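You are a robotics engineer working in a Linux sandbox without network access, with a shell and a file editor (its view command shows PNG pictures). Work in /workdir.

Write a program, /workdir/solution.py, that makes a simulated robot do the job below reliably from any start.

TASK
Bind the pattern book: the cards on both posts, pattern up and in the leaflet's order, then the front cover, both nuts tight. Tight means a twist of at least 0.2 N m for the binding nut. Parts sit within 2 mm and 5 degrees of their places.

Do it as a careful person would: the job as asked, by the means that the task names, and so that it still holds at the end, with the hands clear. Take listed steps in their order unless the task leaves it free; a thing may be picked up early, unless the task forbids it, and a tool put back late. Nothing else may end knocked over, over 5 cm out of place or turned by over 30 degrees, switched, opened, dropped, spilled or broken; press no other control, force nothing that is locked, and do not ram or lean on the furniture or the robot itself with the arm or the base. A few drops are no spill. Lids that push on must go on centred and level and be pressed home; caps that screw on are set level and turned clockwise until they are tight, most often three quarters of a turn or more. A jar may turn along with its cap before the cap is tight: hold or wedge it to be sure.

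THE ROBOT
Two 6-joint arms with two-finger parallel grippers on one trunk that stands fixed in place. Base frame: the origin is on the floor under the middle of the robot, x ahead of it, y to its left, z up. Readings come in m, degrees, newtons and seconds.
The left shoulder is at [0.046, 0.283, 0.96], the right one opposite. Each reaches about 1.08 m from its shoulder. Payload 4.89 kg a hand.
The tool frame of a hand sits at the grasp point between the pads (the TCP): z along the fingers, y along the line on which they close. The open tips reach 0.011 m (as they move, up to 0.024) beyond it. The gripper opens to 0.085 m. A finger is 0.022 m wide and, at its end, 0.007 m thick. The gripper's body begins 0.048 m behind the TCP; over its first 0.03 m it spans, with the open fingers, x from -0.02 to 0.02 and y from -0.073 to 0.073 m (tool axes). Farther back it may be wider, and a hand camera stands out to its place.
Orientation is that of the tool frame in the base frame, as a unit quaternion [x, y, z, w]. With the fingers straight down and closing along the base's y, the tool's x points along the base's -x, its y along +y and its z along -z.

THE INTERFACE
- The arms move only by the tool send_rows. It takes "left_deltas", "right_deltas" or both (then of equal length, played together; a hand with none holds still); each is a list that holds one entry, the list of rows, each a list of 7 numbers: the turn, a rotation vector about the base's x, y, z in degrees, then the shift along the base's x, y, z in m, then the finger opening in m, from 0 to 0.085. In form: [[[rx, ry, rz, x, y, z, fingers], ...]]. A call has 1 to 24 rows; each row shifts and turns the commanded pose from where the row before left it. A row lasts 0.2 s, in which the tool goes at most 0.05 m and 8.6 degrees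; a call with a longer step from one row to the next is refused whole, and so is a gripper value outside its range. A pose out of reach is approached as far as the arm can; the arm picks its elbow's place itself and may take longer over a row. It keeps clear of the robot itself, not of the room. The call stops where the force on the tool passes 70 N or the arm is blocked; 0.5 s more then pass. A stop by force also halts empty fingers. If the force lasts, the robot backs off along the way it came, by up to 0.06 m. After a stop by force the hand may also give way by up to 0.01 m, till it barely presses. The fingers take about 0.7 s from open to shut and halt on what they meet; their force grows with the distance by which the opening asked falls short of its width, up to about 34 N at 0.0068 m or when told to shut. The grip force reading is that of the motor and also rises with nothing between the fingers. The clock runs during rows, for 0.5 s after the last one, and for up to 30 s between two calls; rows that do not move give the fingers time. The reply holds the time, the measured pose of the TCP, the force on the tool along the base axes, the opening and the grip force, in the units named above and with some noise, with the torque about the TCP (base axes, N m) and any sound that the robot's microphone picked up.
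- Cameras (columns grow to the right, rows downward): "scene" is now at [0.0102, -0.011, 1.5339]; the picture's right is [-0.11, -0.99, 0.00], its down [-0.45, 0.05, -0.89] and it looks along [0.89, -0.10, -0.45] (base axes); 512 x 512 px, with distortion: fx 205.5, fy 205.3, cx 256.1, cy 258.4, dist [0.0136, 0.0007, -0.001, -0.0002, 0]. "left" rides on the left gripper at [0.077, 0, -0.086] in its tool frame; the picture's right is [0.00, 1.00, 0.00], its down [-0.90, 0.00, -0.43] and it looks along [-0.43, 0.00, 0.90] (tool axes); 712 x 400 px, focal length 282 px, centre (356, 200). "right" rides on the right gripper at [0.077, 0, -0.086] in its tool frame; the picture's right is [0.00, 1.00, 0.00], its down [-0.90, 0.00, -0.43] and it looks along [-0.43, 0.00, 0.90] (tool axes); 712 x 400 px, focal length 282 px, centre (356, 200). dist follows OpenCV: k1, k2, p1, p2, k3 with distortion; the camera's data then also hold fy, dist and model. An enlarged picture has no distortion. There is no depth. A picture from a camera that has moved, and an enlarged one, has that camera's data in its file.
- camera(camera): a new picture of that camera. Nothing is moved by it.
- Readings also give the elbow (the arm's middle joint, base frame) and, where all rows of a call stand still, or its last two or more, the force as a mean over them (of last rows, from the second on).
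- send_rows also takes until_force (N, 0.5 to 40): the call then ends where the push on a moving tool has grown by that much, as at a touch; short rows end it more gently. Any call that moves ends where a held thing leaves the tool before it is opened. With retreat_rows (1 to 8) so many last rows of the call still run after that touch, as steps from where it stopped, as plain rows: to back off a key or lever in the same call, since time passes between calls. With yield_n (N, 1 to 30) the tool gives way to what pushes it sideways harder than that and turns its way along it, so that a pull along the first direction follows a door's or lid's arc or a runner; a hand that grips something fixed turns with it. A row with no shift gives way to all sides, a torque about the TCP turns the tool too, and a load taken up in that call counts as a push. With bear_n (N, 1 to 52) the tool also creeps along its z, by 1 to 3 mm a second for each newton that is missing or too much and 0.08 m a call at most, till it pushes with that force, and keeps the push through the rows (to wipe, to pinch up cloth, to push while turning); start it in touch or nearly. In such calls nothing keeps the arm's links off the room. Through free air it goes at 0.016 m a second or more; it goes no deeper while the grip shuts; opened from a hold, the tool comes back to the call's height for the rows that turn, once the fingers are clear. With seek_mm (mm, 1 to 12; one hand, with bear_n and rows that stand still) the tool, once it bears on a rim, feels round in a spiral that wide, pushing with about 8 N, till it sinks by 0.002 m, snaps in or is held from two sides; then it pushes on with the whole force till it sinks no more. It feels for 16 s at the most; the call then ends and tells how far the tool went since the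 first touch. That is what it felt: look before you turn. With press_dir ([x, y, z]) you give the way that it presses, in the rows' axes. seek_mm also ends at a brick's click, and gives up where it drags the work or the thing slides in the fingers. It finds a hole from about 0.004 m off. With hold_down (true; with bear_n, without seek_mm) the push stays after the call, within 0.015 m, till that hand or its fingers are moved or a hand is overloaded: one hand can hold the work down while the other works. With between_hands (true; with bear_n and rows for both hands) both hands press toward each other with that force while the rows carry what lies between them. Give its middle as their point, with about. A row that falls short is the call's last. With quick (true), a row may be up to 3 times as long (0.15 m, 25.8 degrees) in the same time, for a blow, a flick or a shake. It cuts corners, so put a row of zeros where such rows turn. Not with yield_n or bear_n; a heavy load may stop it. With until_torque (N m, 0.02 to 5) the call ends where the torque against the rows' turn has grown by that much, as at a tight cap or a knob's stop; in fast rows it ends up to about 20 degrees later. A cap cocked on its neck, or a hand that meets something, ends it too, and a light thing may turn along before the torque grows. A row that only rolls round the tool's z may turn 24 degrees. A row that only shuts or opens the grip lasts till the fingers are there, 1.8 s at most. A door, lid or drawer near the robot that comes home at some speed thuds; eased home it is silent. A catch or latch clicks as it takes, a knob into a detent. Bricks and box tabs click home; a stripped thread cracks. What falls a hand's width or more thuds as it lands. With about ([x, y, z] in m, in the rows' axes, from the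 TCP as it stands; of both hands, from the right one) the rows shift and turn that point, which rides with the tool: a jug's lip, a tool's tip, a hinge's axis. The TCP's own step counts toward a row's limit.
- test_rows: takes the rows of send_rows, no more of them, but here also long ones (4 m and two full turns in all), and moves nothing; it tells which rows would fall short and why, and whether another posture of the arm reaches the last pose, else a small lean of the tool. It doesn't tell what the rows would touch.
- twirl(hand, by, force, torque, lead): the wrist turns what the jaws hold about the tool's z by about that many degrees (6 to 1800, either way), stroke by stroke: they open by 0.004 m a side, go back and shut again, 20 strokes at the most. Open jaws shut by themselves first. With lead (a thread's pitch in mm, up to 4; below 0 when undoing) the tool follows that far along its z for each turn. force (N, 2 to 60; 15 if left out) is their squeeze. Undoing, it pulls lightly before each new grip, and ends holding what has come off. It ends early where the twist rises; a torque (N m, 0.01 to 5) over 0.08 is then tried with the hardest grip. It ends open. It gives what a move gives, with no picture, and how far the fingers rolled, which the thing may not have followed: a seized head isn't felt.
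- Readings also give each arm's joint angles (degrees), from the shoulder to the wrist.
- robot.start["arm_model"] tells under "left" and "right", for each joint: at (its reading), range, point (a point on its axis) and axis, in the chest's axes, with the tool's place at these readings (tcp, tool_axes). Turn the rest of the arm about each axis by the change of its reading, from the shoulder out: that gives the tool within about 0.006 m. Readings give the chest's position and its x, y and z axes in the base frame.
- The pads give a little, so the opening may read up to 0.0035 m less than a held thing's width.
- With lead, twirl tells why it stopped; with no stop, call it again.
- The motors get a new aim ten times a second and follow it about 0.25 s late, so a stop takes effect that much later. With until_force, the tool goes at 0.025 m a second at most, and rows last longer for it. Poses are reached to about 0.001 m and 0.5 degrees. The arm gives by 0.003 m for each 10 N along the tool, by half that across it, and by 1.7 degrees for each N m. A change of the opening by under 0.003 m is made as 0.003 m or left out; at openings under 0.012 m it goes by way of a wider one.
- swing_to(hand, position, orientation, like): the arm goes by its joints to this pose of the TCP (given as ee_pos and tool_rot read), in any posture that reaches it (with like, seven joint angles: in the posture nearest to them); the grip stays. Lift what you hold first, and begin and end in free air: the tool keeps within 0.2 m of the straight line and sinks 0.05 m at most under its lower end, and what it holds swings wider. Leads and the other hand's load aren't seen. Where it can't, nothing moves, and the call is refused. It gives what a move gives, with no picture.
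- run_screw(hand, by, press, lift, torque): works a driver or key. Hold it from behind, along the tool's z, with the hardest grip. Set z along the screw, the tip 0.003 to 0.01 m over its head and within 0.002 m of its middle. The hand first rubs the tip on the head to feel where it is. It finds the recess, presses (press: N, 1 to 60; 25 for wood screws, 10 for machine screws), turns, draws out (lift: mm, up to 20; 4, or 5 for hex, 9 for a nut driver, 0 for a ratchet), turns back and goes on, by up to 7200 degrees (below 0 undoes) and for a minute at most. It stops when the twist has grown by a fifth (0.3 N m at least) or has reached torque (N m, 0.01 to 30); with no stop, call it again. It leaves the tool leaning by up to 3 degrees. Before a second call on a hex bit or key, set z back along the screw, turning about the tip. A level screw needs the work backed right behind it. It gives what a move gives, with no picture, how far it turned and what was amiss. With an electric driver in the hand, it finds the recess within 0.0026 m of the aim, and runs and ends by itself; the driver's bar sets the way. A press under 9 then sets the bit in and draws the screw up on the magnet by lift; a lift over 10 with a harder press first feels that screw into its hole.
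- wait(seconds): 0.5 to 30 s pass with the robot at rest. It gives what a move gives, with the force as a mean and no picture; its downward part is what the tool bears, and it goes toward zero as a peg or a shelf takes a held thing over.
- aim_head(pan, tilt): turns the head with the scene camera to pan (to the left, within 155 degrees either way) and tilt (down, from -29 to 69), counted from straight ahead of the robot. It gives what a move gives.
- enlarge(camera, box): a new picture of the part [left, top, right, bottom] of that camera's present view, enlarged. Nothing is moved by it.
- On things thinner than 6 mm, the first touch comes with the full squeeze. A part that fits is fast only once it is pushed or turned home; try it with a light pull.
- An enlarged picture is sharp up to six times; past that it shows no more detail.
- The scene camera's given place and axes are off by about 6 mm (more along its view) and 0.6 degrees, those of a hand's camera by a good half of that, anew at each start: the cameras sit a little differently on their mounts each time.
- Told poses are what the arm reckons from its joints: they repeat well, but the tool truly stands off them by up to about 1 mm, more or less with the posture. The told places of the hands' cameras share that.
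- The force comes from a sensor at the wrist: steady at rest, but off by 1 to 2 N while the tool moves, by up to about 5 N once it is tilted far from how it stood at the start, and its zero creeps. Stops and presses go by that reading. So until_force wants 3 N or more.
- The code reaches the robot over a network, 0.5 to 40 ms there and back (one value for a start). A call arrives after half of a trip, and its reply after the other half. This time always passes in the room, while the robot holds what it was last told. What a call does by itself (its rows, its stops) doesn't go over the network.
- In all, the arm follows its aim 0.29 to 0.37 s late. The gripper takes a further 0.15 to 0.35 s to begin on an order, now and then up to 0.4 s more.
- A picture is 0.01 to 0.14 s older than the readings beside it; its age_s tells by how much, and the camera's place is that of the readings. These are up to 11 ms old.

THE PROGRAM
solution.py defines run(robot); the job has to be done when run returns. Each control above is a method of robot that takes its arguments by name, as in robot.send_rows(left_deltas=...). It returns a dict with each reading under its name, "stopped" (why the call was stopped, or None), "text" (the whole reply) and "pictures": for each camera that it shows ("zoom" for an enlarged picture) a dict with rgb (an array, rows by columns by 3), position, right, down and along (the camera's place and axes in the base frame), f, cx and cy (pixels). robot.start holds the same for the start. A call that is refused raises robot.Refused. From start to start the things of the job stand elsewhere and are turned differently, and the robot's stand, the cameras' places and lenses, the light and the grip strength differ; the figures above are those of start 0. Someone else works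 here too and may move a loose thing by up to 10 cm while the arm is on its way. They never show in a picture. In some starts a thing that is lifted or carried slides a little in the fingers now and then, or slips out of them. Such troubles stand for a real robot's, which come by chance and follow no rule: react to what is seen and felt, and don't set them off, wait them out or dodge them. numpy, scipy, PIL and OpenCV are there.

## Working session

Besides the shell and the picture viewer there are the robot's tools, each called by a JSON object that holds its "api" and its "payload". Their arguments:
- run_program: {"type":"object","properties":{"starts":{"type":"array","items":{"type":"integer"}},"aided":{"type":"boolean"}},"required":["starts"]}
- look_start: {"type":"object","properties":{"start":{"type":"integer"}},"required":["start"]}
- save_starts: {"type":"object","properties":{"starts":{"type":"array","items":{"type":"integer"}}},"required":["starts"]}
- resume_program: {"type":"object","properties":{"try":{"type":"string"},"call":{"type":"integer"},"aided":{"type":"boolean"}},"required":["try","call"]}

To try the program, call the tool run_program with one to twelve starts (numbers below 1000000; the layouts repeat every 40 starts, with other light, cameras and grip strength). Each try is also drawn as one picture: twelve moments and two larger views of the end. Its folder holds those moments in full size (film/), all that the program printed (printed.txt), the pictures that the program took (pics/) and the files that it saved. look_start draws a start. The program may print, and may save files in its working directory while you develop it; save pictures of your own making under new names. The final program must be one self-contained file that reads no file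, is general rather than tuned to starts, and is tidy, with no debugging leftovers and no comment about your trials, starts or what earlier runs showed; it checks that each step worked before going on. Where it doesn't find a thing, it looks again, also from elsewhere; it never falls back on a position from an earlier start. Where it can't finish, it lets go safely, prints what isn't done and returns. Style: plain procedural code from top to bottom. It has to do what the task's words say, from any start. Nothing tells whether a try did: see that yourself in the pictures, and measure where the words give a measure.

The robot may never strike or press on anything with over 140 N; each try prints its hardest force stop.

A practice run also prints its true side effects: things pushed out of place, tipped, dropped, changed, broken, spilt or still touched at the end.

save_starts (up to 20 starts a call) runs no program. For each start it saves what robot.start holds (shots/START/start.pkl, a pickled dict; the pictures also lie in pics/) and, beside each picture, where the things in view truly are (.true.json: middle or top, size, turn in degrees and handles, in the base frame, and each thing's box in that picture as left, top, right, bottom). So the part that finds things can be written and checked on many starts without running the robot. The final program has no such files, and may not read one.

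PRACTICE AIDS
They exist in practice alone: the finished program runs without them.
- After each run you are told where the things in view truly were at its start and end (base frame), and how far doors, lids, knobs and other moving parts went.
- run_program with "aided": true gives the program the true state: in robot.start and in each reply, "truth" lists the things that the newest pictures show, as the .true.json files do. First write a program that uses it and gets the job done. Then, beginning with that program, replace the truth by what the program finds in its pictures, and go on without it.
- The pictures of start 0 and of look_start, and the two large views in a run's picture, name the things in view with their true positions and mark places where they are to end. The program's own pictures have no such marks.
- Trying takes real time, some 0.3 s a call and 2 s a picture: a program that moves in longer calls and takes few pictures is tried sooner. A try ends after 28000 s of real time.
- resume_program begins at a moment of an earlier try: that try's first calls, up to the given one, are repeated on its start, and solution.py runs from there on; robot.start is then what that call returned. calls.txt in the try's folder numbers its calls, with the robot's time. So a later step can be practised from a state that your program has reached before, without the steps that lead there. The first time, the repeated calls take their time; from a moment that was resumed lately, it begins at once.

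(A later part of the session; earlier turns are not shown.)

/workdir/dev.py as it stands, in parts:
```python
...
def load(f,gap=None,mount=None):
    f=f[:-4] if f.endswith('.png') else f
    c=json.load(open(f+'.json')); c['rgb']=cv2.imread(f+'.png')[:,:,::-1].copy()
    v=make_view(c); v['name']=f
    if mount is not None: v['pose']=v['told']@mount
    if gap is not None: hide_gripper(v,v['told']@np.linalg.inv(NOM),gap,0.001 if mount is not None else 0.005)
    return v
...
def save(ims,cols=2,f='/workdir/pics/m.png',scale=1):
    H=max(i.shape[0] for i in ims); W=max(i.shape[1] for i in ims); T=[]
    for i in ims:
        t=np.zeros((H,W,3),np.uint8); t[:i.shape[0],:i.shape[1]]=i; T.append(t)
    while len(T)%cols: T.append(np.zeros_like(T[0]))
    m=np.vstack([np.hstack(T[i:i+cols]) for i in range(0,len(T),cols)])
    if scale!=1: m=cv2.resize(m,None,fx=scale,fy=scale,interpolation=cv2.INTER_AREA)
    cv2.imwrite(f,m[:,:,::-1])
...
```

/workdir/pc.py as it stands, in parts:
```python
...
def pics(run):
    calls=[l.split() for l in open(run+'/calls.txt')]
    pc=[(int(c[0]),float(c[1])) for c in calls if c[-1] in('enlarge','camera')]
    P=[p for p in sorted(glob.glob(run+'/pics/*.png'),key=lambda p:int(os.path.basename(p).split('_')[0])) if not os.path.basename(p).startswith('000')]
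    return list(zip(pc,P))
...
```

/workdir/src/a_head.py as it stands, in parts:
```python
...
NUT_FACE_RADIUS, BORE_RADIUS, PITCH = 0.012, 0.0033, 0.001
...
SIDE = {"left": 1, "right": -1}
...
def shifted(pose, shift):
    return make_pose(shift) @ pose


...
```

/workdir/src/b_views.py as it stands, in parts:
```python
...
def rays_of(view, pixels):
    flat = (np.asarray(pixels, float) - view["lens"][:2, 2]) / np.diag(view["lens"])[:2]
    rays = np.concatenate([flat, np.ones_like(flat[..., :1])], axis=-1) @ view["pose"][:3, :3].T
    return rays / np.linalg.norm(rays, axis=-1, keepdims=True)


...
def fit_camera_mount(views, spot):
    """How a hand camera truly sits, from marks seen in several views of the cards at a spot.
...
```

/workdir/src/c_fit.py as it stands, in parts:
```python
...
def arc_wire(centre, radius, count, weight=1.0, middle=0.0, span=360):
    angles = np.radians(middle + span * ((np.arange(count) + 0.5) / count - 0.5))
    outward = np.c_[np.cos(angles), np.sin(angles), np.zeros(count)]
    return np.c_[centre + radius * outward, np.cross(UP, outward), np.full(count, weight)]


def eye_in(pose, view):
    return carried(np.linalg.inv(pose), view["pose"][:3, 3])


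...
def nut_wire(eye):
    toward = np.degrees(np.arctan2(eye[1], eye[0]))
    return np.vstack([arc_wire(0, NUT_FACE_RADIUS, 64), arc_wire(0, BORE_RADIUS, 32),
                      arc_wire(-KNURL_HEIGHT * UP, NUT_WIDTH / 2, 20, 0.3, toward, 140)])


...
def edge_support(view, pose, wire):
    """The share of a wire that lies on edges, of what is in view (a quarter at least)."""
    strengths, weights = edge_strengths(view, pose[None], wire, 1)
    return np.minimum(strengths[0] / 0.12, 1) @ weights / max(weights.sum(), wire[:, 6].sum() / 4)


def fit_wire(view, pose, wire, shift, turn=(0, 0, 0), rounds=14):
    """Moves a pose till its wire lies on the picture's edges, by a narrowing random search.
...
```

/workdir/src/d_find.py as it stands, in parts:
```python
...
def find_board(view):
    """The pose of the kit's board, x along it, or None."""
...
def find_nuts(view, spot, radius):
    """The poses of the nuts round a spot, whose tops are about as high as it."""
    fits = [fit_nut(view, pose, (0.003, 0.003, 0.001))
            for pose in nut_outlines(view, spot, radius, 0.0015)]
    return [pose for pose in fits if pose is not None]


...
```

```bash
cd /workdir && python3 - <<'E'
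import glob
from PIL import Image
ps = sorted(glob.glob('runs/030_start216/pics/*zoom*.png'))
print(len(ps), ps[0], ps[-2:])
a = Image.open(ps[0]); b = Image.open(ps[-2]); c = Image.open(ps[-1])
print(a.size, b.size, c.size)
W = Image.new('RGB', (a.width + b.width, max(a.height, b.height + c.height)))
W.paste(a, (0, 0)); W.paste(b, (a.width, 0)); W.paste(c, (a.width, b.height))
W.save('pics/check216.png')
E
```

```text
48 runs/030_start216/pics/004_zoom.png ['runs/030_start216/pics/495_zoom.png', 'runs/030_start216/pics/496_zoom.png']
(512, 512) (712, 400) (712, 400)
```

View /workdir/pics/check216.png

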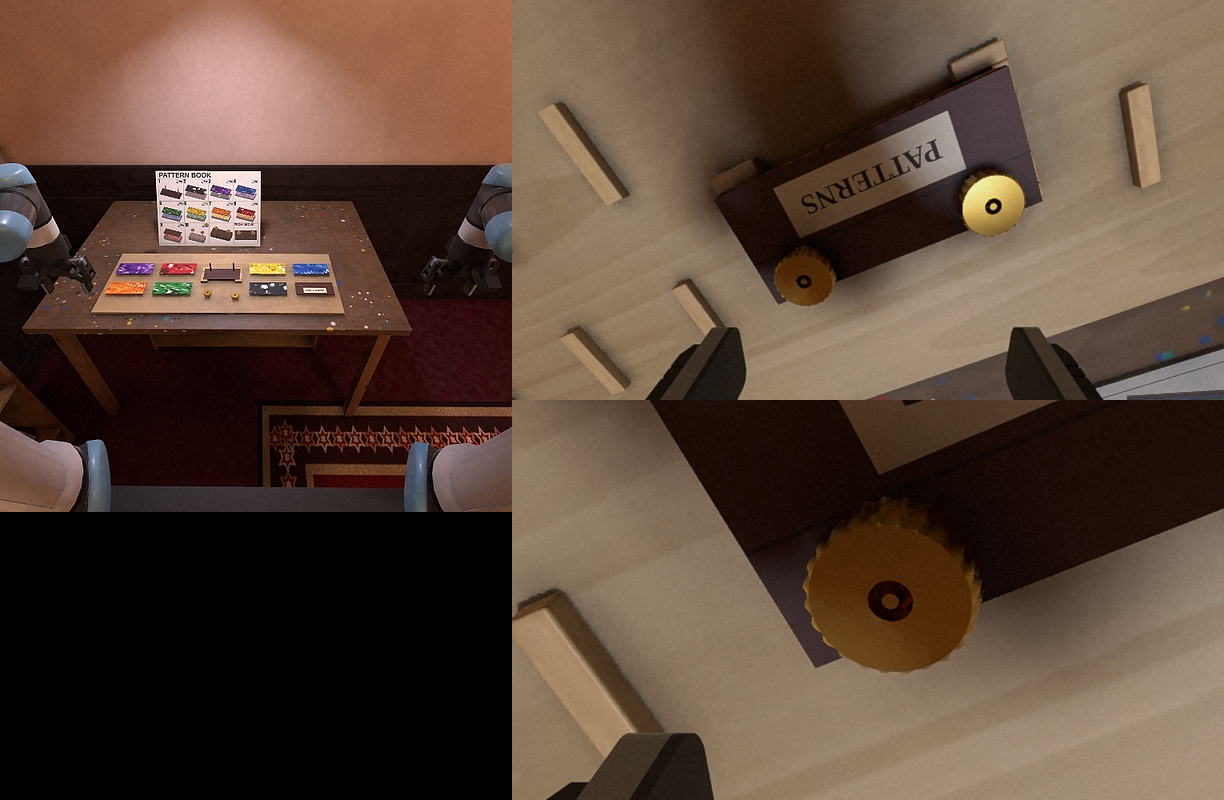

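{"api": "run_program", "payload": {"starts": [224,225,226,227,228,229,230,231,232,233,234,235]}}

```text
start 224: the program ran to its end; ended at 764 s after 455 calls; force stops 0; side effects: none; picture: runs/031_start224/film.png
truly, at the start (base frame, m): black pattern card middle [0.781, 0.015, 0.762], turned -90.0 degrees; purple pattern card middle [0.881, 0.505, 0.762], turned -90.0 degrees; blue pattern card middle [0.881, -0.145, 0.762], turned -90.0 degrees; green pattern card middle [0.781, 0.345, 0.762], turned -90.0 degrees; yellow pattern card middle [0.881, 0.015, 0.762], turned -90.0 degrees; orange pattern card middle [0.781, 0.505, 0.762], turned -90.0 degrees; red pattern card middle [0.881, 0.345, 0.762], turned -90.0 degrees; front cover middle [0.781, -0.145, 0.763], turned -90.0 degrees; binding nut middle [0.758, 0.207, 0.76], turned 38.0 degrees; binding nut middle [0.756, 0.14, 0.76], turned -90.0 degrees
truly, at the end (base frame, m): black pattern card middle [0.85, 0.18, 0.766], turned -90.0 degrees; purple pattern card middle [0.851, 0.18, 0.769], turned -90.0 degrees; blue pattern card middle [0.851, 0.18, 0.772], turned -90.0 degrees; green pattern card middle [0.85, 0.18, 0.775], turned -90.0 degrees; yellow pattern card middle [0.851, 0.18, 0.778], turned -91.0 degrees; orange pattern card middle [0.85, 0.18, 0.781], turned -90.0 degrees; red pattern card middle [0.851, 0.18, 0.784], turned -91.0 degrees; front cover middle [0.85, 0.179, 0.788], turned -91.0 degrees; binding nut middle [0.867, 0.137, 0.797], turned 22.0 degrees; binding nut middle [0.867, 0.221, 0.797], turned -114.0 degrees
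nut: the nut isn't where it was seen
nut: the fingers didn't close on the thing
The book is bound: black, purple, blue, green, yellow, orange, red, front cover, both nuts tight.

start 225: the program ran to its end; ended at 783 s after 456 calls; force stops 0; side effects: none; picture: runs/031_start225/film.png
truly, at the start (base frame, m): black pattern card middle [0.731, -0.085, 0.762], turned -90.0 degrees; purple pattern card middle [0.831, 0.405, 0.762], turned -90.0 degrees; blue pattern card middle [0.831, -0.245, 0.762], turned -90.0 degrees; green pattern card middle [0.731, 0.245, 0.762], turned -90.0 degrees; yellow pattern card middle [0.831, -0.085, 0.762], turned -90.0 degrees; orange pattern card middle [0.731, 0.405, 0.762], turned -90.0 degrees; red pattern card middle [0.831, 0.245, 0.762], turned -90.0 degrees; front cover middle [0.731, -0.245, 0.763], turned -90.0 degrees; binding nut middle [0.725, 0.111, 0.76], turned 5.0 degrees; binding nut middle [0.706, 0.04, 0.76], turned -90.0 degrees; kit board middle [0.781, 0.08, 0.752], turned -90.0 degrees; back cover middle [0.801, 0.08, 0.783], turned -90.0 degrees
truly, at the end (base frame, m): black pattern card middle [0.8, 0.08, 0.766], turned -91.0 degrees; purple pattern card middle [0.8, 0.08, 0.769], turned -91.0 degrees; blue pattern card middle [0.801, 0.08, 0.772], turned -91.0 degrees; green pattern card middle [0.801, 0.081, 0.775], turned -90.0 degrees; yellow pattern card middle [0.801, 0.081, 0.778], turned -91.0 degrees; orange pattern card middle [0.8, 0.08, 0.781], turned -90.0 degrees; red pattern card middle [0.801, 0.08, 0.784], turned -91.0 degrees; front cover middle [0.8, 0.081, 0.788], turned -91.0 degrees; binding nut middle [0.816, 0.038, 0.797], turned -19.0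 degrees; binding nut middle [0.817, 0.122, 0.797], turned -113.0 degrees
The book is bound: black, purple, blue, green, yellow, orange, red, front cover, both nuts tight.

start 226: the program ran to its end; ended at 826 s after 479 calls; force stops 0; side effects: none; picture: runs/031_start226/film.png
truly, at the start (base frame, m): black pattern card middle [0.831, -0.085, 0.762], turned -90.0 degrees; purple pattern card middle [0.931, 0.405, 0.762], turned -90.0 degrees; blue pattern card middle [0.931, -0.245, 0.762], turned -90.0 degrees; green pattern card middle [0.831, 0.245, 0.762], turned -90.0 degrees; yellow pattern card middle [0.931, -0.085, 0.762], turned -90.0 degrees; orange pattern card middle [0.831, 0.405, 0.762], turned -90.0 degrees; red pattern card middle [0.931, 0.245, 0.762], turned -90.0 degrees; front cover middle [0.831, -0.245, 0.763], turned -90.0 degrees; binding nut middle [0.814, 0.133, 0.76], turned 95.0 degrees; binding nut middle [0.806, 0.04, 0.76], turned -90.0 degrees; back cover middle [0.901, 0.08, 0.783], turned -90.0 degrees; kit board middle [0.881, 0.08, 0.752], turned -90.0 degrees
truly, at the end (base frame, m): black pattern card middle [0.901, 0.08, 0.766], turned -91.0 degrees; purple pattern card middle [0.901, 0.08, 0.769], turned -91.0 degrees; blue pattern card middle [0.9, 0.08, 0.772], turned -91.0 degrees; green pattern card middle [0.9, 0.08, 0.775], turned -91.0 degrees; yellow pattern card middle [0.901, 0.08, 0.778], turned -91.0 degrees; orange pattern card middle [0.901, 0.08, 0.781], turned -91.0 degrees; red pattern card middle [0.901, 0.08, 0.784], turned -90.0 degrees; front cover middle [0.901, 0.08, 0.788], turned -90.0 degrees; binding nut middle [0.917, 0.038, 0.797], turned 64.0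 degrees; binding nut middle [0.917, 0.122, 0.797], turned -117.0 degrees
The book is bound: black, purple, blue, green, yellow, orange, red, front cover, both nuts tight.

start 227: the program ran to its end; ended at 710 s after 443 calls; force stops 0; side effects: none; picture: runs/031_start227/film.png
truly, at the start (base frame, m): black pattern card middle [0.781, 0.015, 0.762], turned -90.0 degrees; purple pattern card middle [0.881, 0.505, 0.762], turned -90.0 degrees; blue pattern card middle [0.881, -0.145, 0.762], turned -90.0 degrees; green pattern card middle [0.781, 0.345, 0.762], turned -90.0 degrees; yellow pattern card middle [0.881, 0.015, 0.762], turned -90.0 degrees; orange pattern card middle [0.781, 0.505, 0.762], turned -90.0 degrees; red pattern card middle [0.881, 0.345, 0.762], turned -90.0 degrees; front cover middle [0.781, -0.145, 0.763], turned -90.0 degrees; binding nut middle [0.756, 0.22, 0.76], turned -90.0 degrees; binding nut middle [0.756, 0.14, 0.76], turned -90.0 degrees
truly, at the end (base frame, m): black pattern card middle [0.851, 0.181, 0.766], turned -91.0 degrees; purple pattern card middle [0.85, 0.181, 0.769], turned -90.0 degrees; blue pattern card middle [0.85, 0.181, 0.772], turned -90.0 degrees; green pattern card middle [0.85, 0.181, 0.775], turned -90.0 degrees; yellow pattern card middle [0.85, 0.18, 0.778], turned -90.0 degrees; orange pattern card middle [0.85, 0.181, 0.781], turned -90.0 degrees; red pattern card middle [0.85, 0.181, 0.784], turned -90.0 degrees; front cover middle [0.85, 0.181, 0.788], turned -90.0 degrees; binding nut middle [0.866, 0.139, 0.797], turned -119.0 degrees; binding nut middle [0.867, 0.223, 0.797], turned -118.0 degrees
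The book is bound: black, purple, blue, green, yellow, orange, red, front cover, both nuts tight.

start 228: the program ran to its end; ended at 783 s after 472 calls; force stops 0; side effects: none; picture: runs/031_start228/film.png
truly, at the start (base frame, m): black pattern card middle [0.731, -0.135, 0.762], turned -90.0 degrees; purple pattern card middle [0.831, 0.355, 0.762], turned -90.0 degrees; blue pattern card middle [0.831, -0.295, 0.762], turned -90.0 degrees; green pattern card middle [0.731, 0.195, 0.762], turned -90.0 degrees; yellow pattern card middle [0.831, -0.135, 0.762], turned -90.0 degrees; orange pattern card middle [0.731, 0.355, 0.762], turned -90.0 degrees; red pattern card middle [0.831, 0.195, 0.762], turned -90.0 degrees; front cover middle [0.731, -0.295, 0.763], turned -90.0 degrees; binding nut middle [0.691, 0.057, 0.76], turned -117.0 degrees; binding nut middle [0.706, -0.01, 0.76], turned -90.0 degrees; back cover middle [0.801, 0.03, 0.783], turned -90.0 degrees; kit board middle [0.781, 0.03, 0.752], turned -90.0 degrees
truly, at the end (base frame, m): black pattern card middle [0.801, 0.031, 0.766], turned -90.0 degrees; purple pattern card middle [0.801, 0.03, 0.769], turned -90.0 degrees; blue pattern card middle [0.801, 0.03, 0.772], turned -90.0 degrees; green pattern card middle [0.801, 0.031, 0.775], turned -90.0 degrees; yellow pattern card middle [0.801, 0.031, 0.778], turned -91.0 degrees; orange pattern card middle [0.801, 0.031, 0.781], turned -91.0 degrees; red pattern card middle [0.801, 0.031, 0.784], turned -91.0 degrees; front cover middle [0.801, 0.031, 0.788], turned -90.0 degrees; binding nut middle [0.816, -0.012, 0.797], turned -145.0 degrees; binding nut middle [0.817, 0.072, 0.797], turned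 -113.0 degrees
The book is bound: black, purple, blue, green, yellow, orange, red, front cover, both nuts tight.

start 229: the program ran to its end; ended at 871 s after 562 calls; force stops 0; side effects: none; picture: runs/031_start229/film.png
truly, at the start (base frame, m): black pattern card middle [0.831, -0.185, 0.762], turned -90.0 degrees; purple pattern card middle [0.931, 0.305, 0.762], turned -90.0 degrees; blue pattern card middle [0.931, -0.345, 0.762], turned -90.0 degrees; green pattern card middle [0.831, 0.145, 0.762], turned -90.0 degrees; yellow pattern card middle [0.931, -0.185, 0.762], turned -90.0 degrees; orange pattern card middle [0.831, 0.305, 0.762], turned -90.0 degrees; red pattern card middle [0.931, 0.145, 0.762], turned -90.0 degrees; front cover middle [0.831, -0.345, 0.763], turned -90.0 degrees; binding nut middle [0.806, 0.02, 0.76], turned -90.0 degrees; binding nut middle [0.791, -0.062, 0.76], turned -141.0 degrees
truly, at the end (base frame, m): black pattern card middle [0.901, -0.02, 0.766], turned -90.0 degrees; purple pattern card middle [0.902, -0.019, 0.769], turned -90.0 degrees; blue pattern card middle [0.902, -0.019, 0.772], turned -90.0 degrees; green pattern card middle [0.902, -0.019, 0.775], turned -90.0 degrees; yellow pattern card middle [0.901, -0.019, 0.778], turned -90.0 degrees; orange pattern card middle [0.901, -0.019, 0.781], turned -90.0 degrees; red pattern card middle [0.902, -0.019, 0.784], turned -90.0 degrees; front cover middle [0.902, -0.019, 0.788], turned -90.0 degrees; binding nut middle [0.918, -0.062, 0.797], turned -122.0 degrees; binding nut middle [0.918, 0.022, 0.797], turned -165.0 degrees
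The book is bound: black, purple, blue, green, yellow, orange, red, front cover, both nuts tight.

start 230: the program ran to its end; ended at 856 s after 518 calls; force stops 0; side effects: none; picture: runs/031_start230/film.png
truly, at the start (base frame, m): black pattern card middle [0.831, -0.035, 0.762], turned -90.0 degrees; purple pattern card middle [0.931, 0.455, 0.762], turned -90.0 degrees; blue pattern card middle [0.931, -0.195, 0.762], turned -90.0 degrees; green pattern card middle [0.831, 0.295, 0.762], turned -90.0 degrees; yellow pattern card middle [0.931, -0.035, 0.762], turned -90.0 degrees; orange pattern card middle [0.831, 0.455, 0.762], turned -90.0 degrees; red pattern card middle [0.931, 0.295, 0.762], turned -90.0 degrees; front cover middle [0.831, -0.195, 0.763], turned -90.0 degrees; binding nut middle [0.806, 0.17, 0.76], turned -90.0 degrees; binding nut middle [0.815, 0.081, 0.76], turned -132.0 degrees; kit board middle [0.881, 0.13, 0.752], turned -90.0 degrees; back cover middle [0.901, 0.13, 0.783], turned -90.0 degrees
truly, at the end (base frame, m): black pattern card middle [0.9, 0.13, 0.766], turned -91.0 degrees; purple pattern card middle [0.901, 0.13, 0.769], turned -91.0 degrees; blue pattern card middle [0.901, 0.13, 0.772], turned -90.0 degrees; green pattern card middle [0.9, 0.13, 0.775], turned -91.0 degrees; yellow pattern card middle [0.9, 0.13, 0.778], turned -90.0 degrees; orange pattern card middle [0.9, 0.13, 0.781], turned -91.0 degrees; red pattern card middle [0.901, 0.13, 0.784], turned -90.0 degrees; front cover middle [0.9, 0.13, 0.788], turned -91.0 degrees; binding nut middle [0.916, 0.087, 0.797], turned -117.0 degrees; binding nut middle [0.917, 0.171, 0.797], turned -154.0 degrees
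front cover: the left arm was stopped: stopped in row 5 (left hand): the held thing left the tool; the commanded pose is now the measured one
The book is bound: black, purple, blue, green, yellow, orange, red, front cover, both nuts tight.

start 231: the program ran to its end; ended at 811 s after 514 calls; force stops 0; side effects: none; picture: runs/031_start231/film.png
truly, at the start (base frame, m): black pattern card middle [0.831, -0.185, 0.762], turned -90.0 degrees; purple pattern card middle [0.931, 0.305, 0.762], turned -90.0 degrees; blue pattern card middle [0.931, -0.345, 0.762], turned -90.0 degrees; green pattern card middle [0.831, 0.145, 0.762], turned -90.0 degrees; yellow pattern card middle [0.931, -0.185, 0.762], turned -90.0 degrees; orange pattern card middle [0.831, 0.305, 0.762], turned -90.0 degrees; red pattern card middle [0.931, 0.145, 0.762], turned -90.0 degrees; front cover middle [0.831, -0.345, 0.763], turned -90.0 degrees; binding nut middle [0.806, 0.02, 0.76], turned -90.0 degrees; binding nut middle [0.794, -0.046, 0.76], turned -166.0 degrees; kit board middle [0.881, -0.02, 0.752], turned -90.0 degrees; back cover middle [0.901, -0.02, 0.783], turned -90.0 degrees
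truly, at the end (base frame, m): black pattern card middle [0.901, -0.021, 0.766], turned -91.0 degrees; purple pattern card middle [0.902, -0.021, 0.769], turned -91.0 degrees; blue pattern card middle [0.901, -0.021, 0.772], turned -91.0 degrees; green pattern card middle [0.901, -0.02, 0.775], turned -91.0 degrees; yellow pattern card middle [0.901, -0.021, 0.778], turned -90.0 degrees; orange pattern card middle [0.901, -0.021, 0.781], turned -91.0 degrees; red pattern card middle [0.901, -0.021, 0.784], turned -91.0 degrees; front cover middle [0.901, -0.02, 0.788], turned -91.0 degrees; binding nut middle [0.917, -0.063, 0.797], turned -114.0 degrees; binding nut middle [0.917, 0.021, 0.797], turned 173.0 degrees
The book is bound: black, purple, blue, green, yellow, orange, red, front cover, both nuts tight.

start 232: the program ran to its end; ended at 732 s after 453 calls; force stops 0; side effects: none; picture: runs/031_start232/film.png
truly, at the start (base frame, m): black pattern card middle [0.781, 0.015, 0.762], turned -90.0 degrees; purple pattern card middle [0.881, 0.505, 0.762], turned -90.0 degrees; blue pattern card middle [0.881, -0.145, 0.762], turned -90.0 degrees; green pattern card middle [0.781, 0.345, 0.762], turned -90.0 degrees; yellow pattern card middle [0.881, 0.015, 0.762], turned -90.0 degrees; orange pattern card middle [0.781, 0.505, 0.762], turned -90.0 degrees; red pattern card middle [0.881, 0.345, 0.762], turned -90.0 degrees; front cover middle [0.781, -0.145, 0.763], turned -90.0 degrees; binding nut middle [0.756, 0.22, 0.76], turned -90.0 degrees; binding nut middle [0.756, 0.14, 0.76], turned -90.0 degrees
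truly, at the end (base frame, m): black pattern card middle [0.85, 0.181, 0.766], turned -90.0 degrees; purple pattern card middle [0.851, 0.181, 0.769], turned -90.0 degrees; blue pattern card middle [0.85, 0.181, 0.772], turned -90.0 degrees; green pattern card middle [0.851, 0.181, 0.775], turned -90.0 degrees; yellow pattern card middle [0.85, 0.181, 0.778], turned -90.0 degrees; orange pattern card middle [0.85, 0.181, 0.781], turned -90.0 degrees; red pattern card middle [0.85, 0.181, 0.784], turned -90.0 degrees; front cover middle [0.85, 0.181, 0.788], turned -90.0 degrees; binding nut middle [0.866, 0.139, 0.797], turned -124.0 degrees; binding nut middle [0.867, 0.223, 0.797], turned -118.0 degrees
The book is bound: black, purple, blue, green, yellow, orange, red, front cover, both nuts tight.

start 233: the program ran to its end; ended at 704 s after 439 calls; force stops 0; side effects: none; picture: runs/031_start233/film.png
truly, at the start (base frame, m): black pattern card middle [0.781, -0.135, 0.762], turned -90.0 degrees; purple pattern card middle [0.881, 0.355, 0.762], turned -90.0 degrees; blue pattern card middle [0.881, -0.295, 0.762], turned -90.0 degrees; green pattern card middle [0.781, 0.195, 0.762], turned -90.0 degrees; yellow pattern card middle [0.881, -0.135, 0.762], turned -90.0 degrees; orange pattern card middle [0.781, 0.355, 0.762], turned -90.0 degrees; red pattern card middle [0.881, 0.195, 0.762], turned -90.0 degrees; front cover middle [0.781, -0.295, 0.763], turned -90.0 degrees; binding nut middle [0.766, 0.088, 0.76], turned -32.0 degrees; binding nut middle [0.756, -0.01, 0.76], turned -90.0 degrees; kit board middle [0.831, 0.03, 0.752], turned -90.0 degrees; back cover middle [0.851, 0.03, 0.783], turned -90.0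 degrees
truly, at the end (base frame, m): black pattern card middle [0.851, 0.031, 0.766], turned -90.0 degrees; purple pattern card middle [0.851, 0.031, 0.769], turned -90.0 degrees; blue pattern card middle [0.851, 0.031, 0.772], turned -90.0 degrees; green pattern card middle [0.85, 0.031, 0.775], turned -91.0 degrees; yellow pattern card middle [0.85, 0.03, 0.778], turned -91.0 degrees; orange pattern card middle [0.85, 0.031, 0.781], turned -91.0 degrees; red pattern card middle [0.851, 0.031, 0.784], turned -91.0 degrees; front cover middle [0.85, 0.03, 0.788], turned -90.0 degrees; binding nut middle [0.866, -0.012, 0.797], turned -64.0 degrees; binding nut middle [0.867, 0.072, 0.797], turned -118.0 degrees
The book is bound: black, purple, blue, green, yellow, orange, red, front cover, both nuts tight.

start 234: the program ran to its end; ended at 704 s after 439 calls; force stops 0; side effects: none; picture: runs/031_start234/film.png
truly, at the start (base frame, m): black pattern card middle [0.731, -0.035, 0.762], turned -90.0 degrees; purple pattern card middle [0.831, 0.455, 0.762], turned -90.0 degrees; blue pattern card middle [0.831, -0.195, 0.762], turned -90.0 degrees; green pattern card middle [0.731, 0.295, 0.762], turned -90.0 degrees; yellow pattern card middle [0.831, -0.035, 0.762], turned -90.0 degrees; orange pattern card middle [0.731, 0.455, 0.762], turned -90.0 degrees; red pattern card middle [0.831, 0.295, 0.762], turned -90.0 degrees; front cover middle [0.731, -0.195, 0.763], turned -90.0 degrees; binding nut middle [0.706, 0.17, 0.76], turned -90.0 degrees; binding nut middle [0.715, 0.11, 0.76], turned -14.0 degrees; kit board middle [0.781, 0.13, 0.752], turned -90.0 degrees; back cover middle [0.801, 0.13, 0.783], turned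 -90.0 degrees
truly, at the end (base frame, m): black pattern card middle [0.8, 0.131, 0.766], turned -90.0 degrees; purple pattern card middle [0.8, 0.13, 0.769], turned -90.0 degrees; blue pattern card middle [0.8, 0.13, 0.772], turned -90.0 degrees; green pattern card middle [0.8, 0.131, 0.775], turned -90.0 degrees; yellow pattern card middle [0.8, 0.131, 0.778], turned -90.0 degrees; orange pattern card middle [0.8, 0.131, 0.781], turned -90.0 degrees; red pattern card middle [0.8, 0.131, 0.784], turned -90.0 degrees; front cover middle [0.8, 0.131, 0.788], turned -90.0 degrees; binding nut middle [0.817, 0.089, 0.797], turned -119.0 degrees; binding nut middle [0.816, 0.173, 0.797], turned -37.0 degrees
nut: the fingers didn't close on the thing
nut: the nut isn't where it was seen
The book is bound: black, purple, blue, green, yellow, orange, red, front cover, both nuts tight.

start 235: the program ran to its end; ended at 739 s after 431 calls; force stops 0; side effects: none; picture: runs/031_start235/film.png
truly, at the start (base frame, m): black pattern card middle [0.731, -0.085, 0.762], turned -90.0 degrees; purple pattern card middle [0.831, 0.405, 0.762], turned -90.0 degrees; blue pattern card middle [0.831, -0.245, 0.762], turned -90.0 degrees; green pattern card middle [0.731, 0.245, 0.762], turned -90.0 degrees; yellow pattern card middle [0.831, -0.085, 0.762], turned -90.0 degrees; orange pattern card middle [0.731, 0.405, 0.762], turned -90.0 degrees; red pattern card middle [0.831, 0.245, 0.762], turned -90.0 degrees; front cover middle [0.731, -0.245, 0.763], turned -90.0 degrees; binding nut middle [0.706, 0.12, 0.76], turned -90.0 degrees; binding nut middle [0.694, 0.043, 0.76], turned 85.0 degrees; back cover middle [0.801, 0.08, 0.783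], turned -90.0 degrees; kit board middle [0.781, 0.08, 0.752], turned -90.0 degrees
truly, at the end (base frame, m): black pattern card middle [0.801, 0.081, 0.766], turned -91.0 degrees; purple pattern card middle [0.801, 0.08, 0.769], turned -90.0 degrees; blue pattern card middle [0.801, 0.081, 0.772], turned -90.0 degrees; green pattern card middle [0.801, 0.081, 0.775], turned -90.0 degrees; yellow pattern card middle [0.801, 0.081, 0.778], turned -90.0 degrees; orange pattern card middle [0.801, 0.08, 0.781], turned -91.0 degrees; red pattern card middle [0.801, 0.08, 0.784], turned -90.0 degrees; front cover middle [0.8, 0.08, 0.788], turned -91.0 degrees; binding nut middle [0.817, 0.038, 0.797], turned -116.0 degrees; binding nut middle [0.817, 0.122, 0.797], turned 58.0 degrees
The book is bound: black, purple, blue, green, yellow, orange, red, front cover, both nuts tight.
```

```bash
cd /workdir && cat pc.py; for r in 031_start224 031_start234 030_start211 030_start212 030_start216 031_start230; do echo $r; python3 pc.py runs/$r 2>/dev/null | tail -n +1 | awk '{printf "%s; ", $0}' | cut -c1-50; echo; done; python3 pc.py runs/031_start224 | tail -32
```

```text
import sys,glob,os
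def pics(run):
    calls=[l.split() for l in open(run+'/calls.txt')]
    pc=[(int(c[0]),float(c[1])) for c in calls if c[-1] in('enlarge','camera')]
    P=[p for p in sorted(glob.glob(run+'/pics/*.png'),key=lambda p:int(os.path.basename(p).split('_')[0])) if not os.path.basename(p).startswith('000')]
    return list(zip(pc,P))
if __name__=='__main__':
    print(' '.join(f"{n}:{t:.0f}:{os.path.basename(p)[:5]}" for (n,t),p in pics(sys.argv[1])))
031_start224
4:5:005_z 7:11:009_l 9:14:011_l 11:16:014_l 13:18:

031_start234
4:5:005_z 7:10:009_l 9:14:011_l 11:15:014_l 13:17:

030_start211
4:5:005_z 7:10:009_l 9:14:011_l 11:15:014_l 13:17:

030_start212
4:5:005_z 7:11:009_l 9:14:011_l 11:16:014_l 13:17:

030_start216
4:5:004_z 7:10:008_l 9:14:011_l 11:15:013_l 13:17:

031_start230
4:5:005_z 7:11:009_l 9:14:011_l 11:16:014_l 13:18:

4:5:005_z 7:11:009_l 9:14:011_l 11:16:014_l 13:18:016_l 15:21:019_l 18:32:023_r 20:36:026_r 22:38:028_r 24:39:030_r 26:43:033_r 29:54:037_l 31:58:040_z 33:60:042_z 35:62:044_l 42:72:053_z 52:86:065_z 54:88:068_z 56:90:070_l 63:102:079_z 70:112:088_z 73:120:092_r 86:145:108_z 88:147:110_l 95:157:118_z 102:167:126_z 104:168:128_z 106:171:130_l 113:181:138_z 120:190:146_z 122:192:148_z 124:194:151_l 131:204:159_z 138:213:166_z 140:215:169_z 142:218:171_l 149:229:179_z 156:238:186_z 158:239:189_z 160:241:191_l 167:251:198_z 175:262:207_z 177:263:209_z 179:266:211_l 186:276:219_z 194:286:228_z 196:290:230_z 197:290:231_z 199:292:233_l 201:295:235_z 204:298:239_z 205:298:240_z 207:300:242_l 209:303:244_z 216:313:251_z 224:329:260_z 225:329:261_z 230:335:267_z 233:339:270_z 324:529:369_z 325:529:370_z 327:531:372_z 328:531:373_z 330:533:375_l 332:536:377_z 340:548:386_z 341:548:387_z 343:550:389_l 345:553:391_z 352:564:398_z 359:579:406_z 360:579:407_z 365:586:412_z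 368:590:415_z 453:760:505_z 454:760:506_z
```

```bash
cd /workdir && cat > seq.py <<'E'
import sys
from PIL import Image, ImageDraw
from pc import pics
run, lo, hi, out = sys.argv[1], float(sys.argv[2]), float(sys.argv[3]), sys.argv[4]
cols = int(sys.argv[5]) if len(sys.argv) > 5 else 3
sel = [((n, t), p) for (n, t), p in pics(run) if lo <= t <= hi]
w, h = 1424 // cols, 800 // cols
W = Image.new('RGB', (w * cols, h * ((len(sel) + cols - 1) // cols)))
for i, ((n, t), p) in enumerate(sel):
    im = Image.open(p).resize((w, h)); ImageDraw.Draw(im).text((4, 4), f"call {n} t {t}", fill='yellow')
    W.paste(im, (w * (i % cols), h * (i // cols)))
W.save(out)
E
python3 - <<'E'
from pc import pics
for r in ['031_start234','030_start211','030_start212']:
    print(r, ' '.join(f"{n}:{t:.0f}:{p.split('_')[-1][0]}" for (n,t),p in pics('/workdir/runs/'+r))[-330:])
E
python3 - <<'E'
import subprocess
from PIL import Image
subprocess.run('cd /workdir && python3 seq.py runs/031_start224 291 304 pics/a.png 3 && python3 seq.py runs/031_start224 532 554 pics/b.png 3', shell=True)
a,b=Image.open('/workdir/pics/a.png'),Image.open('/workdir/pics/b.png')
W=Image.new('RGB',(a.width,a.height+b.height)); W.paste(a,(0,0)); W.paste(b,(0,a.height)); W.save('/workdir/pics/nutmiss224.png')
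E
```

```text
031_start234  167:237:l 174:247:z 182:256:z 184:260:z 185:260:z 187:262:l 189:264:z 197:276:z 198:276:z 200:278:l 202:280:z 205:283:z 206:283:z 208:286:l 210:288:z 217:298:z 227:314:z 228:314:z 233:321:z 236:325:z 308:472:z 309:472:z 311:474:z 312:474:z 314:476:l 316:479:z 323:488:z 330:502:z 331:502:z 336:509:z 339:513:z 437:701:z 438:701:z
030_start211  150:234:l 157:244:z 164:252:z 167:260:z 169:263:r 176:274:z 183:282:z 186:290:z 187:290:z 189:292:l 191:295:z 200:307:z 201:307:z 203:309:l 205:312:z 212:322:z 221:336:z 222:336:z 229:345:z 236:352:z 411:621:z 412:621:z 415:629:z 416:629:z 418:631:r 420:634:z 427:644:z 434:655:z 435:655:z 441:662:z 444:665:z 656:988:z 657:988:z
030_start212  165:238:z 167:240:z 169:242:l 176:252:z 184:262:z 186:265:z 187:265:z 189:267:l 191:270:z 198:280:z 206:295:z 207:295:z 212:302:z 215:306:z 304:481:z 305:481:z 307:482:z 308:482:z 310:484:l 312:488:l 314:492:z 317:494:z 318:494:z 320:497:l 322:501:l 324:504:z 331:514:z 338:527:z 339:528:z 345:535:z 349:540:z 437:710:z 438:710:z
```

View /workdir/pics/nutmiss224.png

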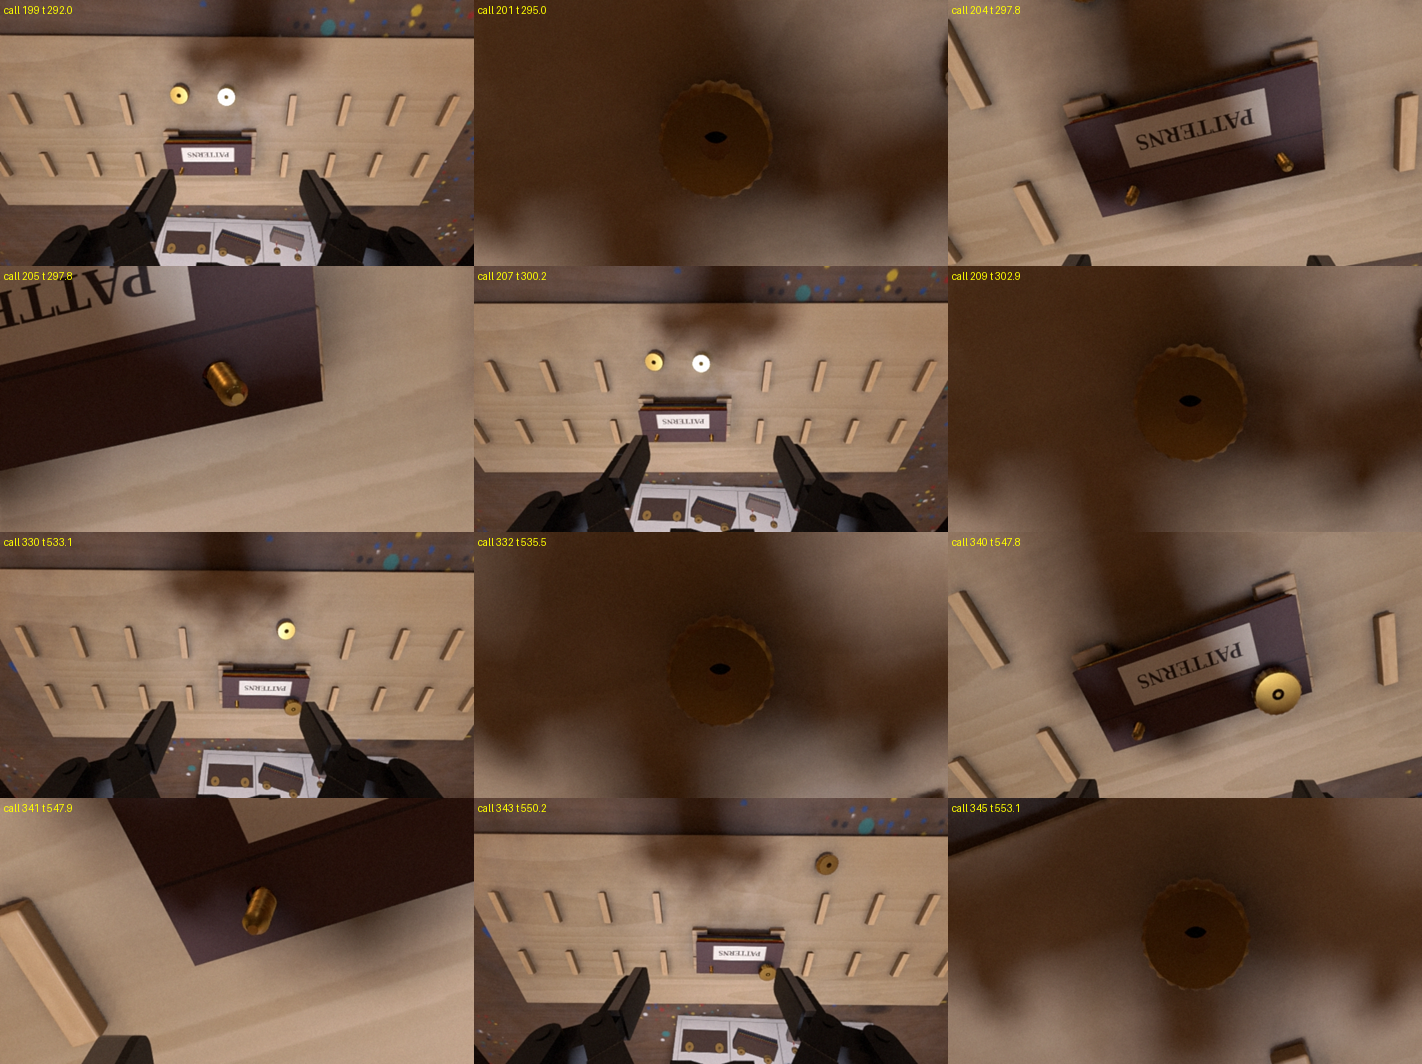

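```bash
cd /workdir && cat mnt.py; cat dev.py; cat build.py; cat runs/031_start224/pics/235_zoom.json
```

```text
from dev import *
import dev
def mounts_from(run,by):
    dev.note=lambda *a:None
    out={}
    for hand in SIDE:
        fs=[f for f in sorted(glob.glob(f'{run}/pics/*_{hand}.png')) if '000_' not in f][:5]
        views=[load(f,0.085) for f in fs]
        spot=np.array([by[0],by[1]+SIDE[hand]*0.2,0.764])
        m,h=fit_camera_mount(views,spot); out[hand]=m; out['h']=h
    return out
if __name__=='__main__':
    import sys
    M=mounts_from(sys.argv[1],eval(sys.argv[2])); print({k:np.round(v,6).tolist() for k,v in M.items()})
import glob,json,numpy as np,cv2,re,time
np.set_printoptions(precision=4,suppress=True,linewidth=170)
import os
def note(*a): print("     ",*a)
for f in sorted(glob.glob('/workdir/src/[a-z]_*.py')): exec(compile(open(f).read(),f,'exec'))
NOM=np.eye(4); NOM[:3,:3]=np.array([[0,1,0],[-0.9028,0,-0.43],[-0.43,0,0.9028]]).T; NOM[:3,3]=[0.077,0,-0.086]
def load(f,gap=None,mount=None):
    f=f[:-4] if f.endswith('.png') else f
    c=json.load(open(f+'.json')); c['rgb']=cv2.imread(f+'.png')[:,:,::-1].copy()
    v=make_view(c); v['name']=f
    if mount is not None: v['pose']=v['told']@mount
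    if gap is not None: hide_gripper(v,v['told']@np.linalg.inv(NOM),gap,0.001 if mount is not None else 0.005)
    return v
def truth_of(s):
    T={}
    for c in ['scene','left','right']:
        for t in json.load(open(f'/workdir/shots/{s%40}/pics/000_{c}.true.json'))['things']: T[t['name'].split()[0]+(str(t['centre'][1]) if 'nut' in t['name'] else '')]=t
    return T
def save(ims,cols=2,f='/workdir/pics/m.png',scale=1):
    H=max(i.shape[0] for i in ims); W=max(i.shape[1] for i in ims); T=[]
    for i in ims:
        t=np.zeros((H,W,3),np.uint8); t[:i.shape[0],:i.shape[1]]=i; T.append(t)
    while len(T)%cols: T.append(np.zeros_like(T[0]))
    m=np.vstack([np.hstack(T[i:i+cols]) for i in range(0,len(T),cols)])
    if scale!=1: m=cv2.resize(m,None,fx=scale,fy=scale,interpolation=cv2.INTER_AREA)
    cv2.imwrite(f,m[:,:,::-1])
def draw(im,view,pose,wire,col=(0,255,0)):
    for u in project(view,carried(pose,wire[:,:3])):
        if 0<=u[0]<im.shape[1]-1 and 0<=u[1]<im.shape[0]-1: im[int(round(u[1])),int(round(u[0]))]=col
    return im
def nearest(T,p):
    k=min(T,key=lambda k:np.linalg.norm(np.array(T[k]['centre'][:2])-p[:2])); return k,((p[:2]-T[k]['centre'][:2])*1000).round(1)
def mounts_of(run):
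    M=[[float(x) for x in re.search(r'mount \[(.*?)\]',l)[1].split()] for l in open(run+'/log.txt') if ' mount ' in l]
    return {h:make_pose(np.array(m[:3])/1000,m[3:6]) for h,m in zip(SIDE,M)}
def wrapped(a): return (a+180)%360-180
import glob,sys,re
s=''.join(open(f).read() for f in sorted(glob.glob('/workdir/src/[a-z]_*.py')))
if 'final' in sys.argv: s=''.join(l for l in s.splitlines(True) if not l.lstrip().startswith('note('))
else: s+=open('/workdir/devtail.txt').read()
if 'fault' in sys.argv: s+=f"SEED={sys.argv[2]}; RATE={sys.argv[3]}\n"+open('/workdir/faulttail.txt').read()
open('/workdir/solution.py','w').write(s); compile(s,'s','exec'); print(len(s.splitlines()),'lines')
{"position": [0.7185, 0.1498, 0.9231], "right": [0.242, 0.9703, -0.0038], "down": [0.8768, -0.2169, 0.429], "along": [0.4155, -0.1072, -0.9033], "f": 1096.2, "cx": 361.8, "cy": 400.0, "age_s": 0.025}
```

```bash
cd /workdir && cat > nutset.py <<'E'
import pickle, sys
from dev import *
import dev
from pc import pics
from multiprocessing import Pool
def one(run):
    dev.note=lambda *a:None
    P=pics(run)
    scene=load(P[0][1]); board=find_board(scene)
    by=board[:2,3]
    M={}
    for hand in SIDE:
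        fs=[p for _,p in P if p.endswith(hand+'.png')][:5]
        views=[load(f,0.085) for f in fs]
        m,h=fit_camera_mount(views,np.array([by[0],by[1]+SIDE[hand]*0.2,0.764])); M[hand]=m; M['h']=h
    out=[]
    for (a,pa),(b,pb) in zip(P,P[1:]):
        hand='left' if pa.endswith('left.png') else 'right' if pa.endswith('right.png') else None
        if hand and a[1]>255 and b[0]-a[0]==2 and pb.endswith('zoom.png'):
            v=load(pa,0.085,M[hand]); z=load(pb,0.085,M[hand])
            hz=M['h']-0.011+0.015
            c=z['pose'][:3,3]; d=rays_of(z,[356,200]); spot=c+d*(hz-c[2])/d[2]
            nuts=find_nuts(v,spot,0.05)
            if nuts and z['lens'][0,0]>800:
                out.append((run,b,pb,M[hand],min(nuts,key=lambda n:np.linalg.norm(n[:3,3]-spot))))
    return out
if __name__=='__main__':
    runs=sorted(glob.glob('runs/03[01]_*'))
    with Pool(4) as p: R=sum(p.map(one,runs),[])
    pickle.dump(R,open('nutset.pkl','wb')); print(len(R))
E
nproc; time python3 nutset.py
cat > nuteval.py <<'E'
import pickle
from dev import *
import dev
dev.note=lambda *a:None
R=pickle.load(open('nutset.pkl','rb'))
for run,b,pb,m,nut in R:
    z=load(pb,0.085,m)
    p=fit_wire(z,nut,nut_wire(eye_in(nut,z)),(0.002,0.002,0.003),rounds=18)
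    rim=edge_support(z,p,arc_wire(0,NUT_FACE_RADIUS,40)); bore=edge_support(z,p,arc_wire(0,BORE_RADIUS,40))
    print(run[5:],b[0],((p-nut)[:3,3]*1000).round(1),round(rim,2),round(bore,2),'' if rim>.35 and rim+bore>1.15 else 'FAIL',int(z['rgb'][150:250,300:400].mean()))
E
python3 nuteval.py
```

```text
2multiprocessing.pool.RemoteTraceback: 
"""
Traceback (most recent call last):
  File "/workdir/nutset.py", line 10, in one
    by=board[:2,3]
       ~~~~~^^^^^^
TypeError: 'NoneType' object is not subscriptable
"""

The above exception was the direct cause of the following exception:

Traceback (most recent call last):
  File "/workdir/nutset.py", line 29, in <module>
    with Pool(4) as p: R=sum(p.map(one,runs),[])
                             ~~~~~^^^^^^^^^^
TypeError: 'NoneType' object is not subscriptable

real	0m39.425s
user	1m3.174s
sys	0m3.694s
Traceback (most recent call last):
  File "/workdir/nuteval.py", line 5, in <module>
    R=pickle.load(open('nutset.pkl','rb'))
                  ~~~~^^^^^^^^^^^^^^^^^^^
FileNotFoundError: [Errno 2] No such file or directory: 'nutset.pkl'
```

```bash
cd /workdir && python3 - <<'E'
s=open('nutset.py').read()
s=s.replace("scene=load(P[0][1]); board=find_board(scene)","""k=0; board=None
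    while board is None: board=find_board(load(P[k][1])); k+=1
    if k>1: print(run,'board at look',k)""")
open('nutset.py','w').write(s)
E
time python3 nutset.py; python3 nuteval.py
```

```text
runs/031_start231 board at look 2
54
030_start201 191 [ 0.3  0.  -0.3] 0.93 0.44  31
030_start201 297 [ 0.4  0.3 -0.5] 0.82 0.91  26
030_start203 232 [ 0.4 -0.  -1.2] 0.8 0.43  31
030_start203 371 [ 0.4  0.7 -0.5] 0.79 1.0  62
030_start205 187 [-0.5 -0.3  0.6] 0.82 0.45  21
030_start205 313 [-0.4 -0.1 -0.2] 0.91 0.99  21
030_start208 231 [ 0.5 -0.1 -0.2] 0.78 0.47  29
030_start208 363 [0.4 0.4 0.3] 0.76 1.0  52
030_start211 191 [ 0.3 -0.6 -1.5] 0.67 0.96  28
030_start211 205 [ 0.  -0.3 -2.2] 0.72 0.99  48
030_start211 420 [ 0.2 -0.1 -0. ] 0.85 1.0  88
030_start212 191 [ 0.5 -0.1 -1.8] 0.79 0.41  29
030_start212 314 [ 0.7 -0.3 -2.5] 0.72 0.39 FAIL 27
030_start212 324 [ 0.9 -0.2 -1.9] 0.74 0.41  27
030_start214 192 [0.5 0.4 0.7] 0.62 0.93  29
030_start214 362 [ 0.1 -1.2  1.1] 0.75 1.0  63
030_start216 210 [ 0.2  0.3 -0.1] 0.84 0.47  24
030_start216 325 [ 0.1  0.9 -1.3] 0.85 0.41  21
030_start219 199 [ 0.8  0.4 -2.5] 0.85 0.47  20
030_start219 335 [ 0.8 -0.1 -2. ] 0.84 0.41  21
030_start221 207 [ 0.5 -0.5 -1.4] 0.85 1.0  67
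030_start221 386 [ 0.6 -0.3  0.4] 0.91 0.77  23
030_start222 197 [ 0.5  0.5 -0.1] 0.95 0.48  34
030_start222 327 [ 0.6  0.4 -0.5] 0.95 0.45  29
030_start223 220 [ 0.   0.4 -0.3] 0.8 0.73  26
030_start223 344 [ 0.5  0.2 -1.3] 0.7 0.99  31
031_start224 201 [ 0.7 -1.  -1.7] 0.65 0.46 FAIL 22
031_start224 209 [ 0.6 -0.9 -1.4] 0.68 0.59  23
031_start224 332 [ 1.   0.5 -2.3] 0.71 0.44  22
031_start224 345 [ 0.8  0.8 -2.4] 0.83 0.41  22
031_start225 195 [ 0.6 -0.6 -2.1] 0.97 0.65  24
031_start225 321 [ 0.8  0.5 -2.5] 0.95 0.42  24
031_start226 227 [ 0.3 -0.3 -0.3] 0.85 1.0  27
031_start226 338 [ 0.4  0.8 -0.3] 0.79 1.0  65
031_start227 203 [ 1.1 -0.1 -1.9] 0.78 0.43  22
031_start227 323 [ 0.   0.4 -1.6] 0.87 0.47  23
031_start228 191 [ 0.2 -0.5 -1. ] 0.97 0.59  44
031_start228 328 [-0.1  0.2 -0.7] 0.96 0.54  61
031_start229 194 [-0.3  0.2 -0.2] 0.94 1.0  76
031_start229 391 [-0.   0.   0.2] 0.84 0.82  25
031_start230 237 [-0.1 -0.3 -1. ] 0.77 0.58  23
031_start230 376 [ 0.4  0.3 -1.1] 0.62 0.99  30
031_start231 196 [0.2 0.2 0.7] 0.89 1.0  69
031_start231 371 [ 0.  -0.7 -0.1] 0.81 1.0  71
031_start232 204 [ 1.2 -0.6 -2.5] 0.87 0.44  23
031_start232 323 [ 0.3  1.3 -2.7] 0.86 0.46  28
031_start233 197 [ 0.2 -0.1  0. ] 0.86 0.77  34
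031_start233 329 [ 0.1 -0.1  0.5] 0.91 0.78  93
031_start234 189 [ 0.7 -0.  -2.6] 0.78 0.41  16
031_start234 202 [ 0.2  0.5 -2.8] 0.63 0.45 FAIL 17
031_start234 210 [ 0.3 -0.3 -1.6] 0.64 0.53  15
031_start234 316 [ 1.   0.2 -1.9] 0.75 0.45  15
031_start235 205 [ 0.3 -0.6 -1.5] 0.96 0.49  39
031_start235 326 [ 0.1  0.6 -1.5] 0.93 0.52  33
real	0m38.060s
user	1m6.941s
sys	0m3.342s
```

```bash
cd /workdir && cat > nuteval2.py <<'E'
import pickle
from dev import *
import dev
dev.note=lambda *a:None
R=pickle.load(open('nutset.pkl','rb'))
def sup(z,nut):
    p=fit_wire(z,nut,nut_wire(eye_in(nut,z)),(0.002,0.002,0.003),rounds=18)
    return edge_support(z,p,arc_wire(0,NUT_FACE_RADIUS,40)), edge_support(z,p,arc_wire(0,BORE_RADIUS,40)), np.linalg.norm((p-nut)[:2,3])
pos,neg=[],[]
for run,b,pb,m,nut in R:
    z=load(pb,0.085,m)
    pos.append(sup(z,nut))
    r=z['pose'][:3,0]*[1,1,0]
    for d in (0.012,0.02,0.035,-0.012,-0.02,-0.035):
        s=sup(z,shifted(nut,d*r))
        neg.append((*s,d))
pos,neg=np.array(pos),np.array(neg)
print('pos rim',np.sort(pos[:,0])[:6],'sum',np.sort(pos[:,:2].sum(1))[:6])
for d in (0.012,0.02,0.035):
    n=neg[(abs(neg[:,3])==d)&(neg[:,2]<0.009)]
    print(d,len(n),'neg rim',np.sort(n[:,0])[-6:],'sum',np.sort(n[:,:2].sum(1))[-6:])
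E
time python3 nuteval2.py
```

```text
pos rim [0.6239 0.6247 0.6302 0.6389 0.6513 0.6748] sum [1.083  1.1087 1.1107 1.1515 1.1523 1.1639]
0.012 107 neg rim [0.2432 0.2476 0.2535 0.2599 0.266  0.2907] sum [0.5243 0.5283 0.5308 0.5522 0.5713 0.6371]
0.02 97 neg rim [0.1953 0.1955 0.2122 0.2212 0.2219 0.2225] sum [0.3501 0.3504 0.37   0.3739 0.3797 0.424 ]
0.035 107 neg rim [0.1762 0.1848 0.1885 0.1916 0.2354 0.4621] sum [0.2779 0.2807 0.2966 0.3177 0.3543 0.765 ]
real	0m51.478s
user	0m49.960s
sys	0m1.360s
```

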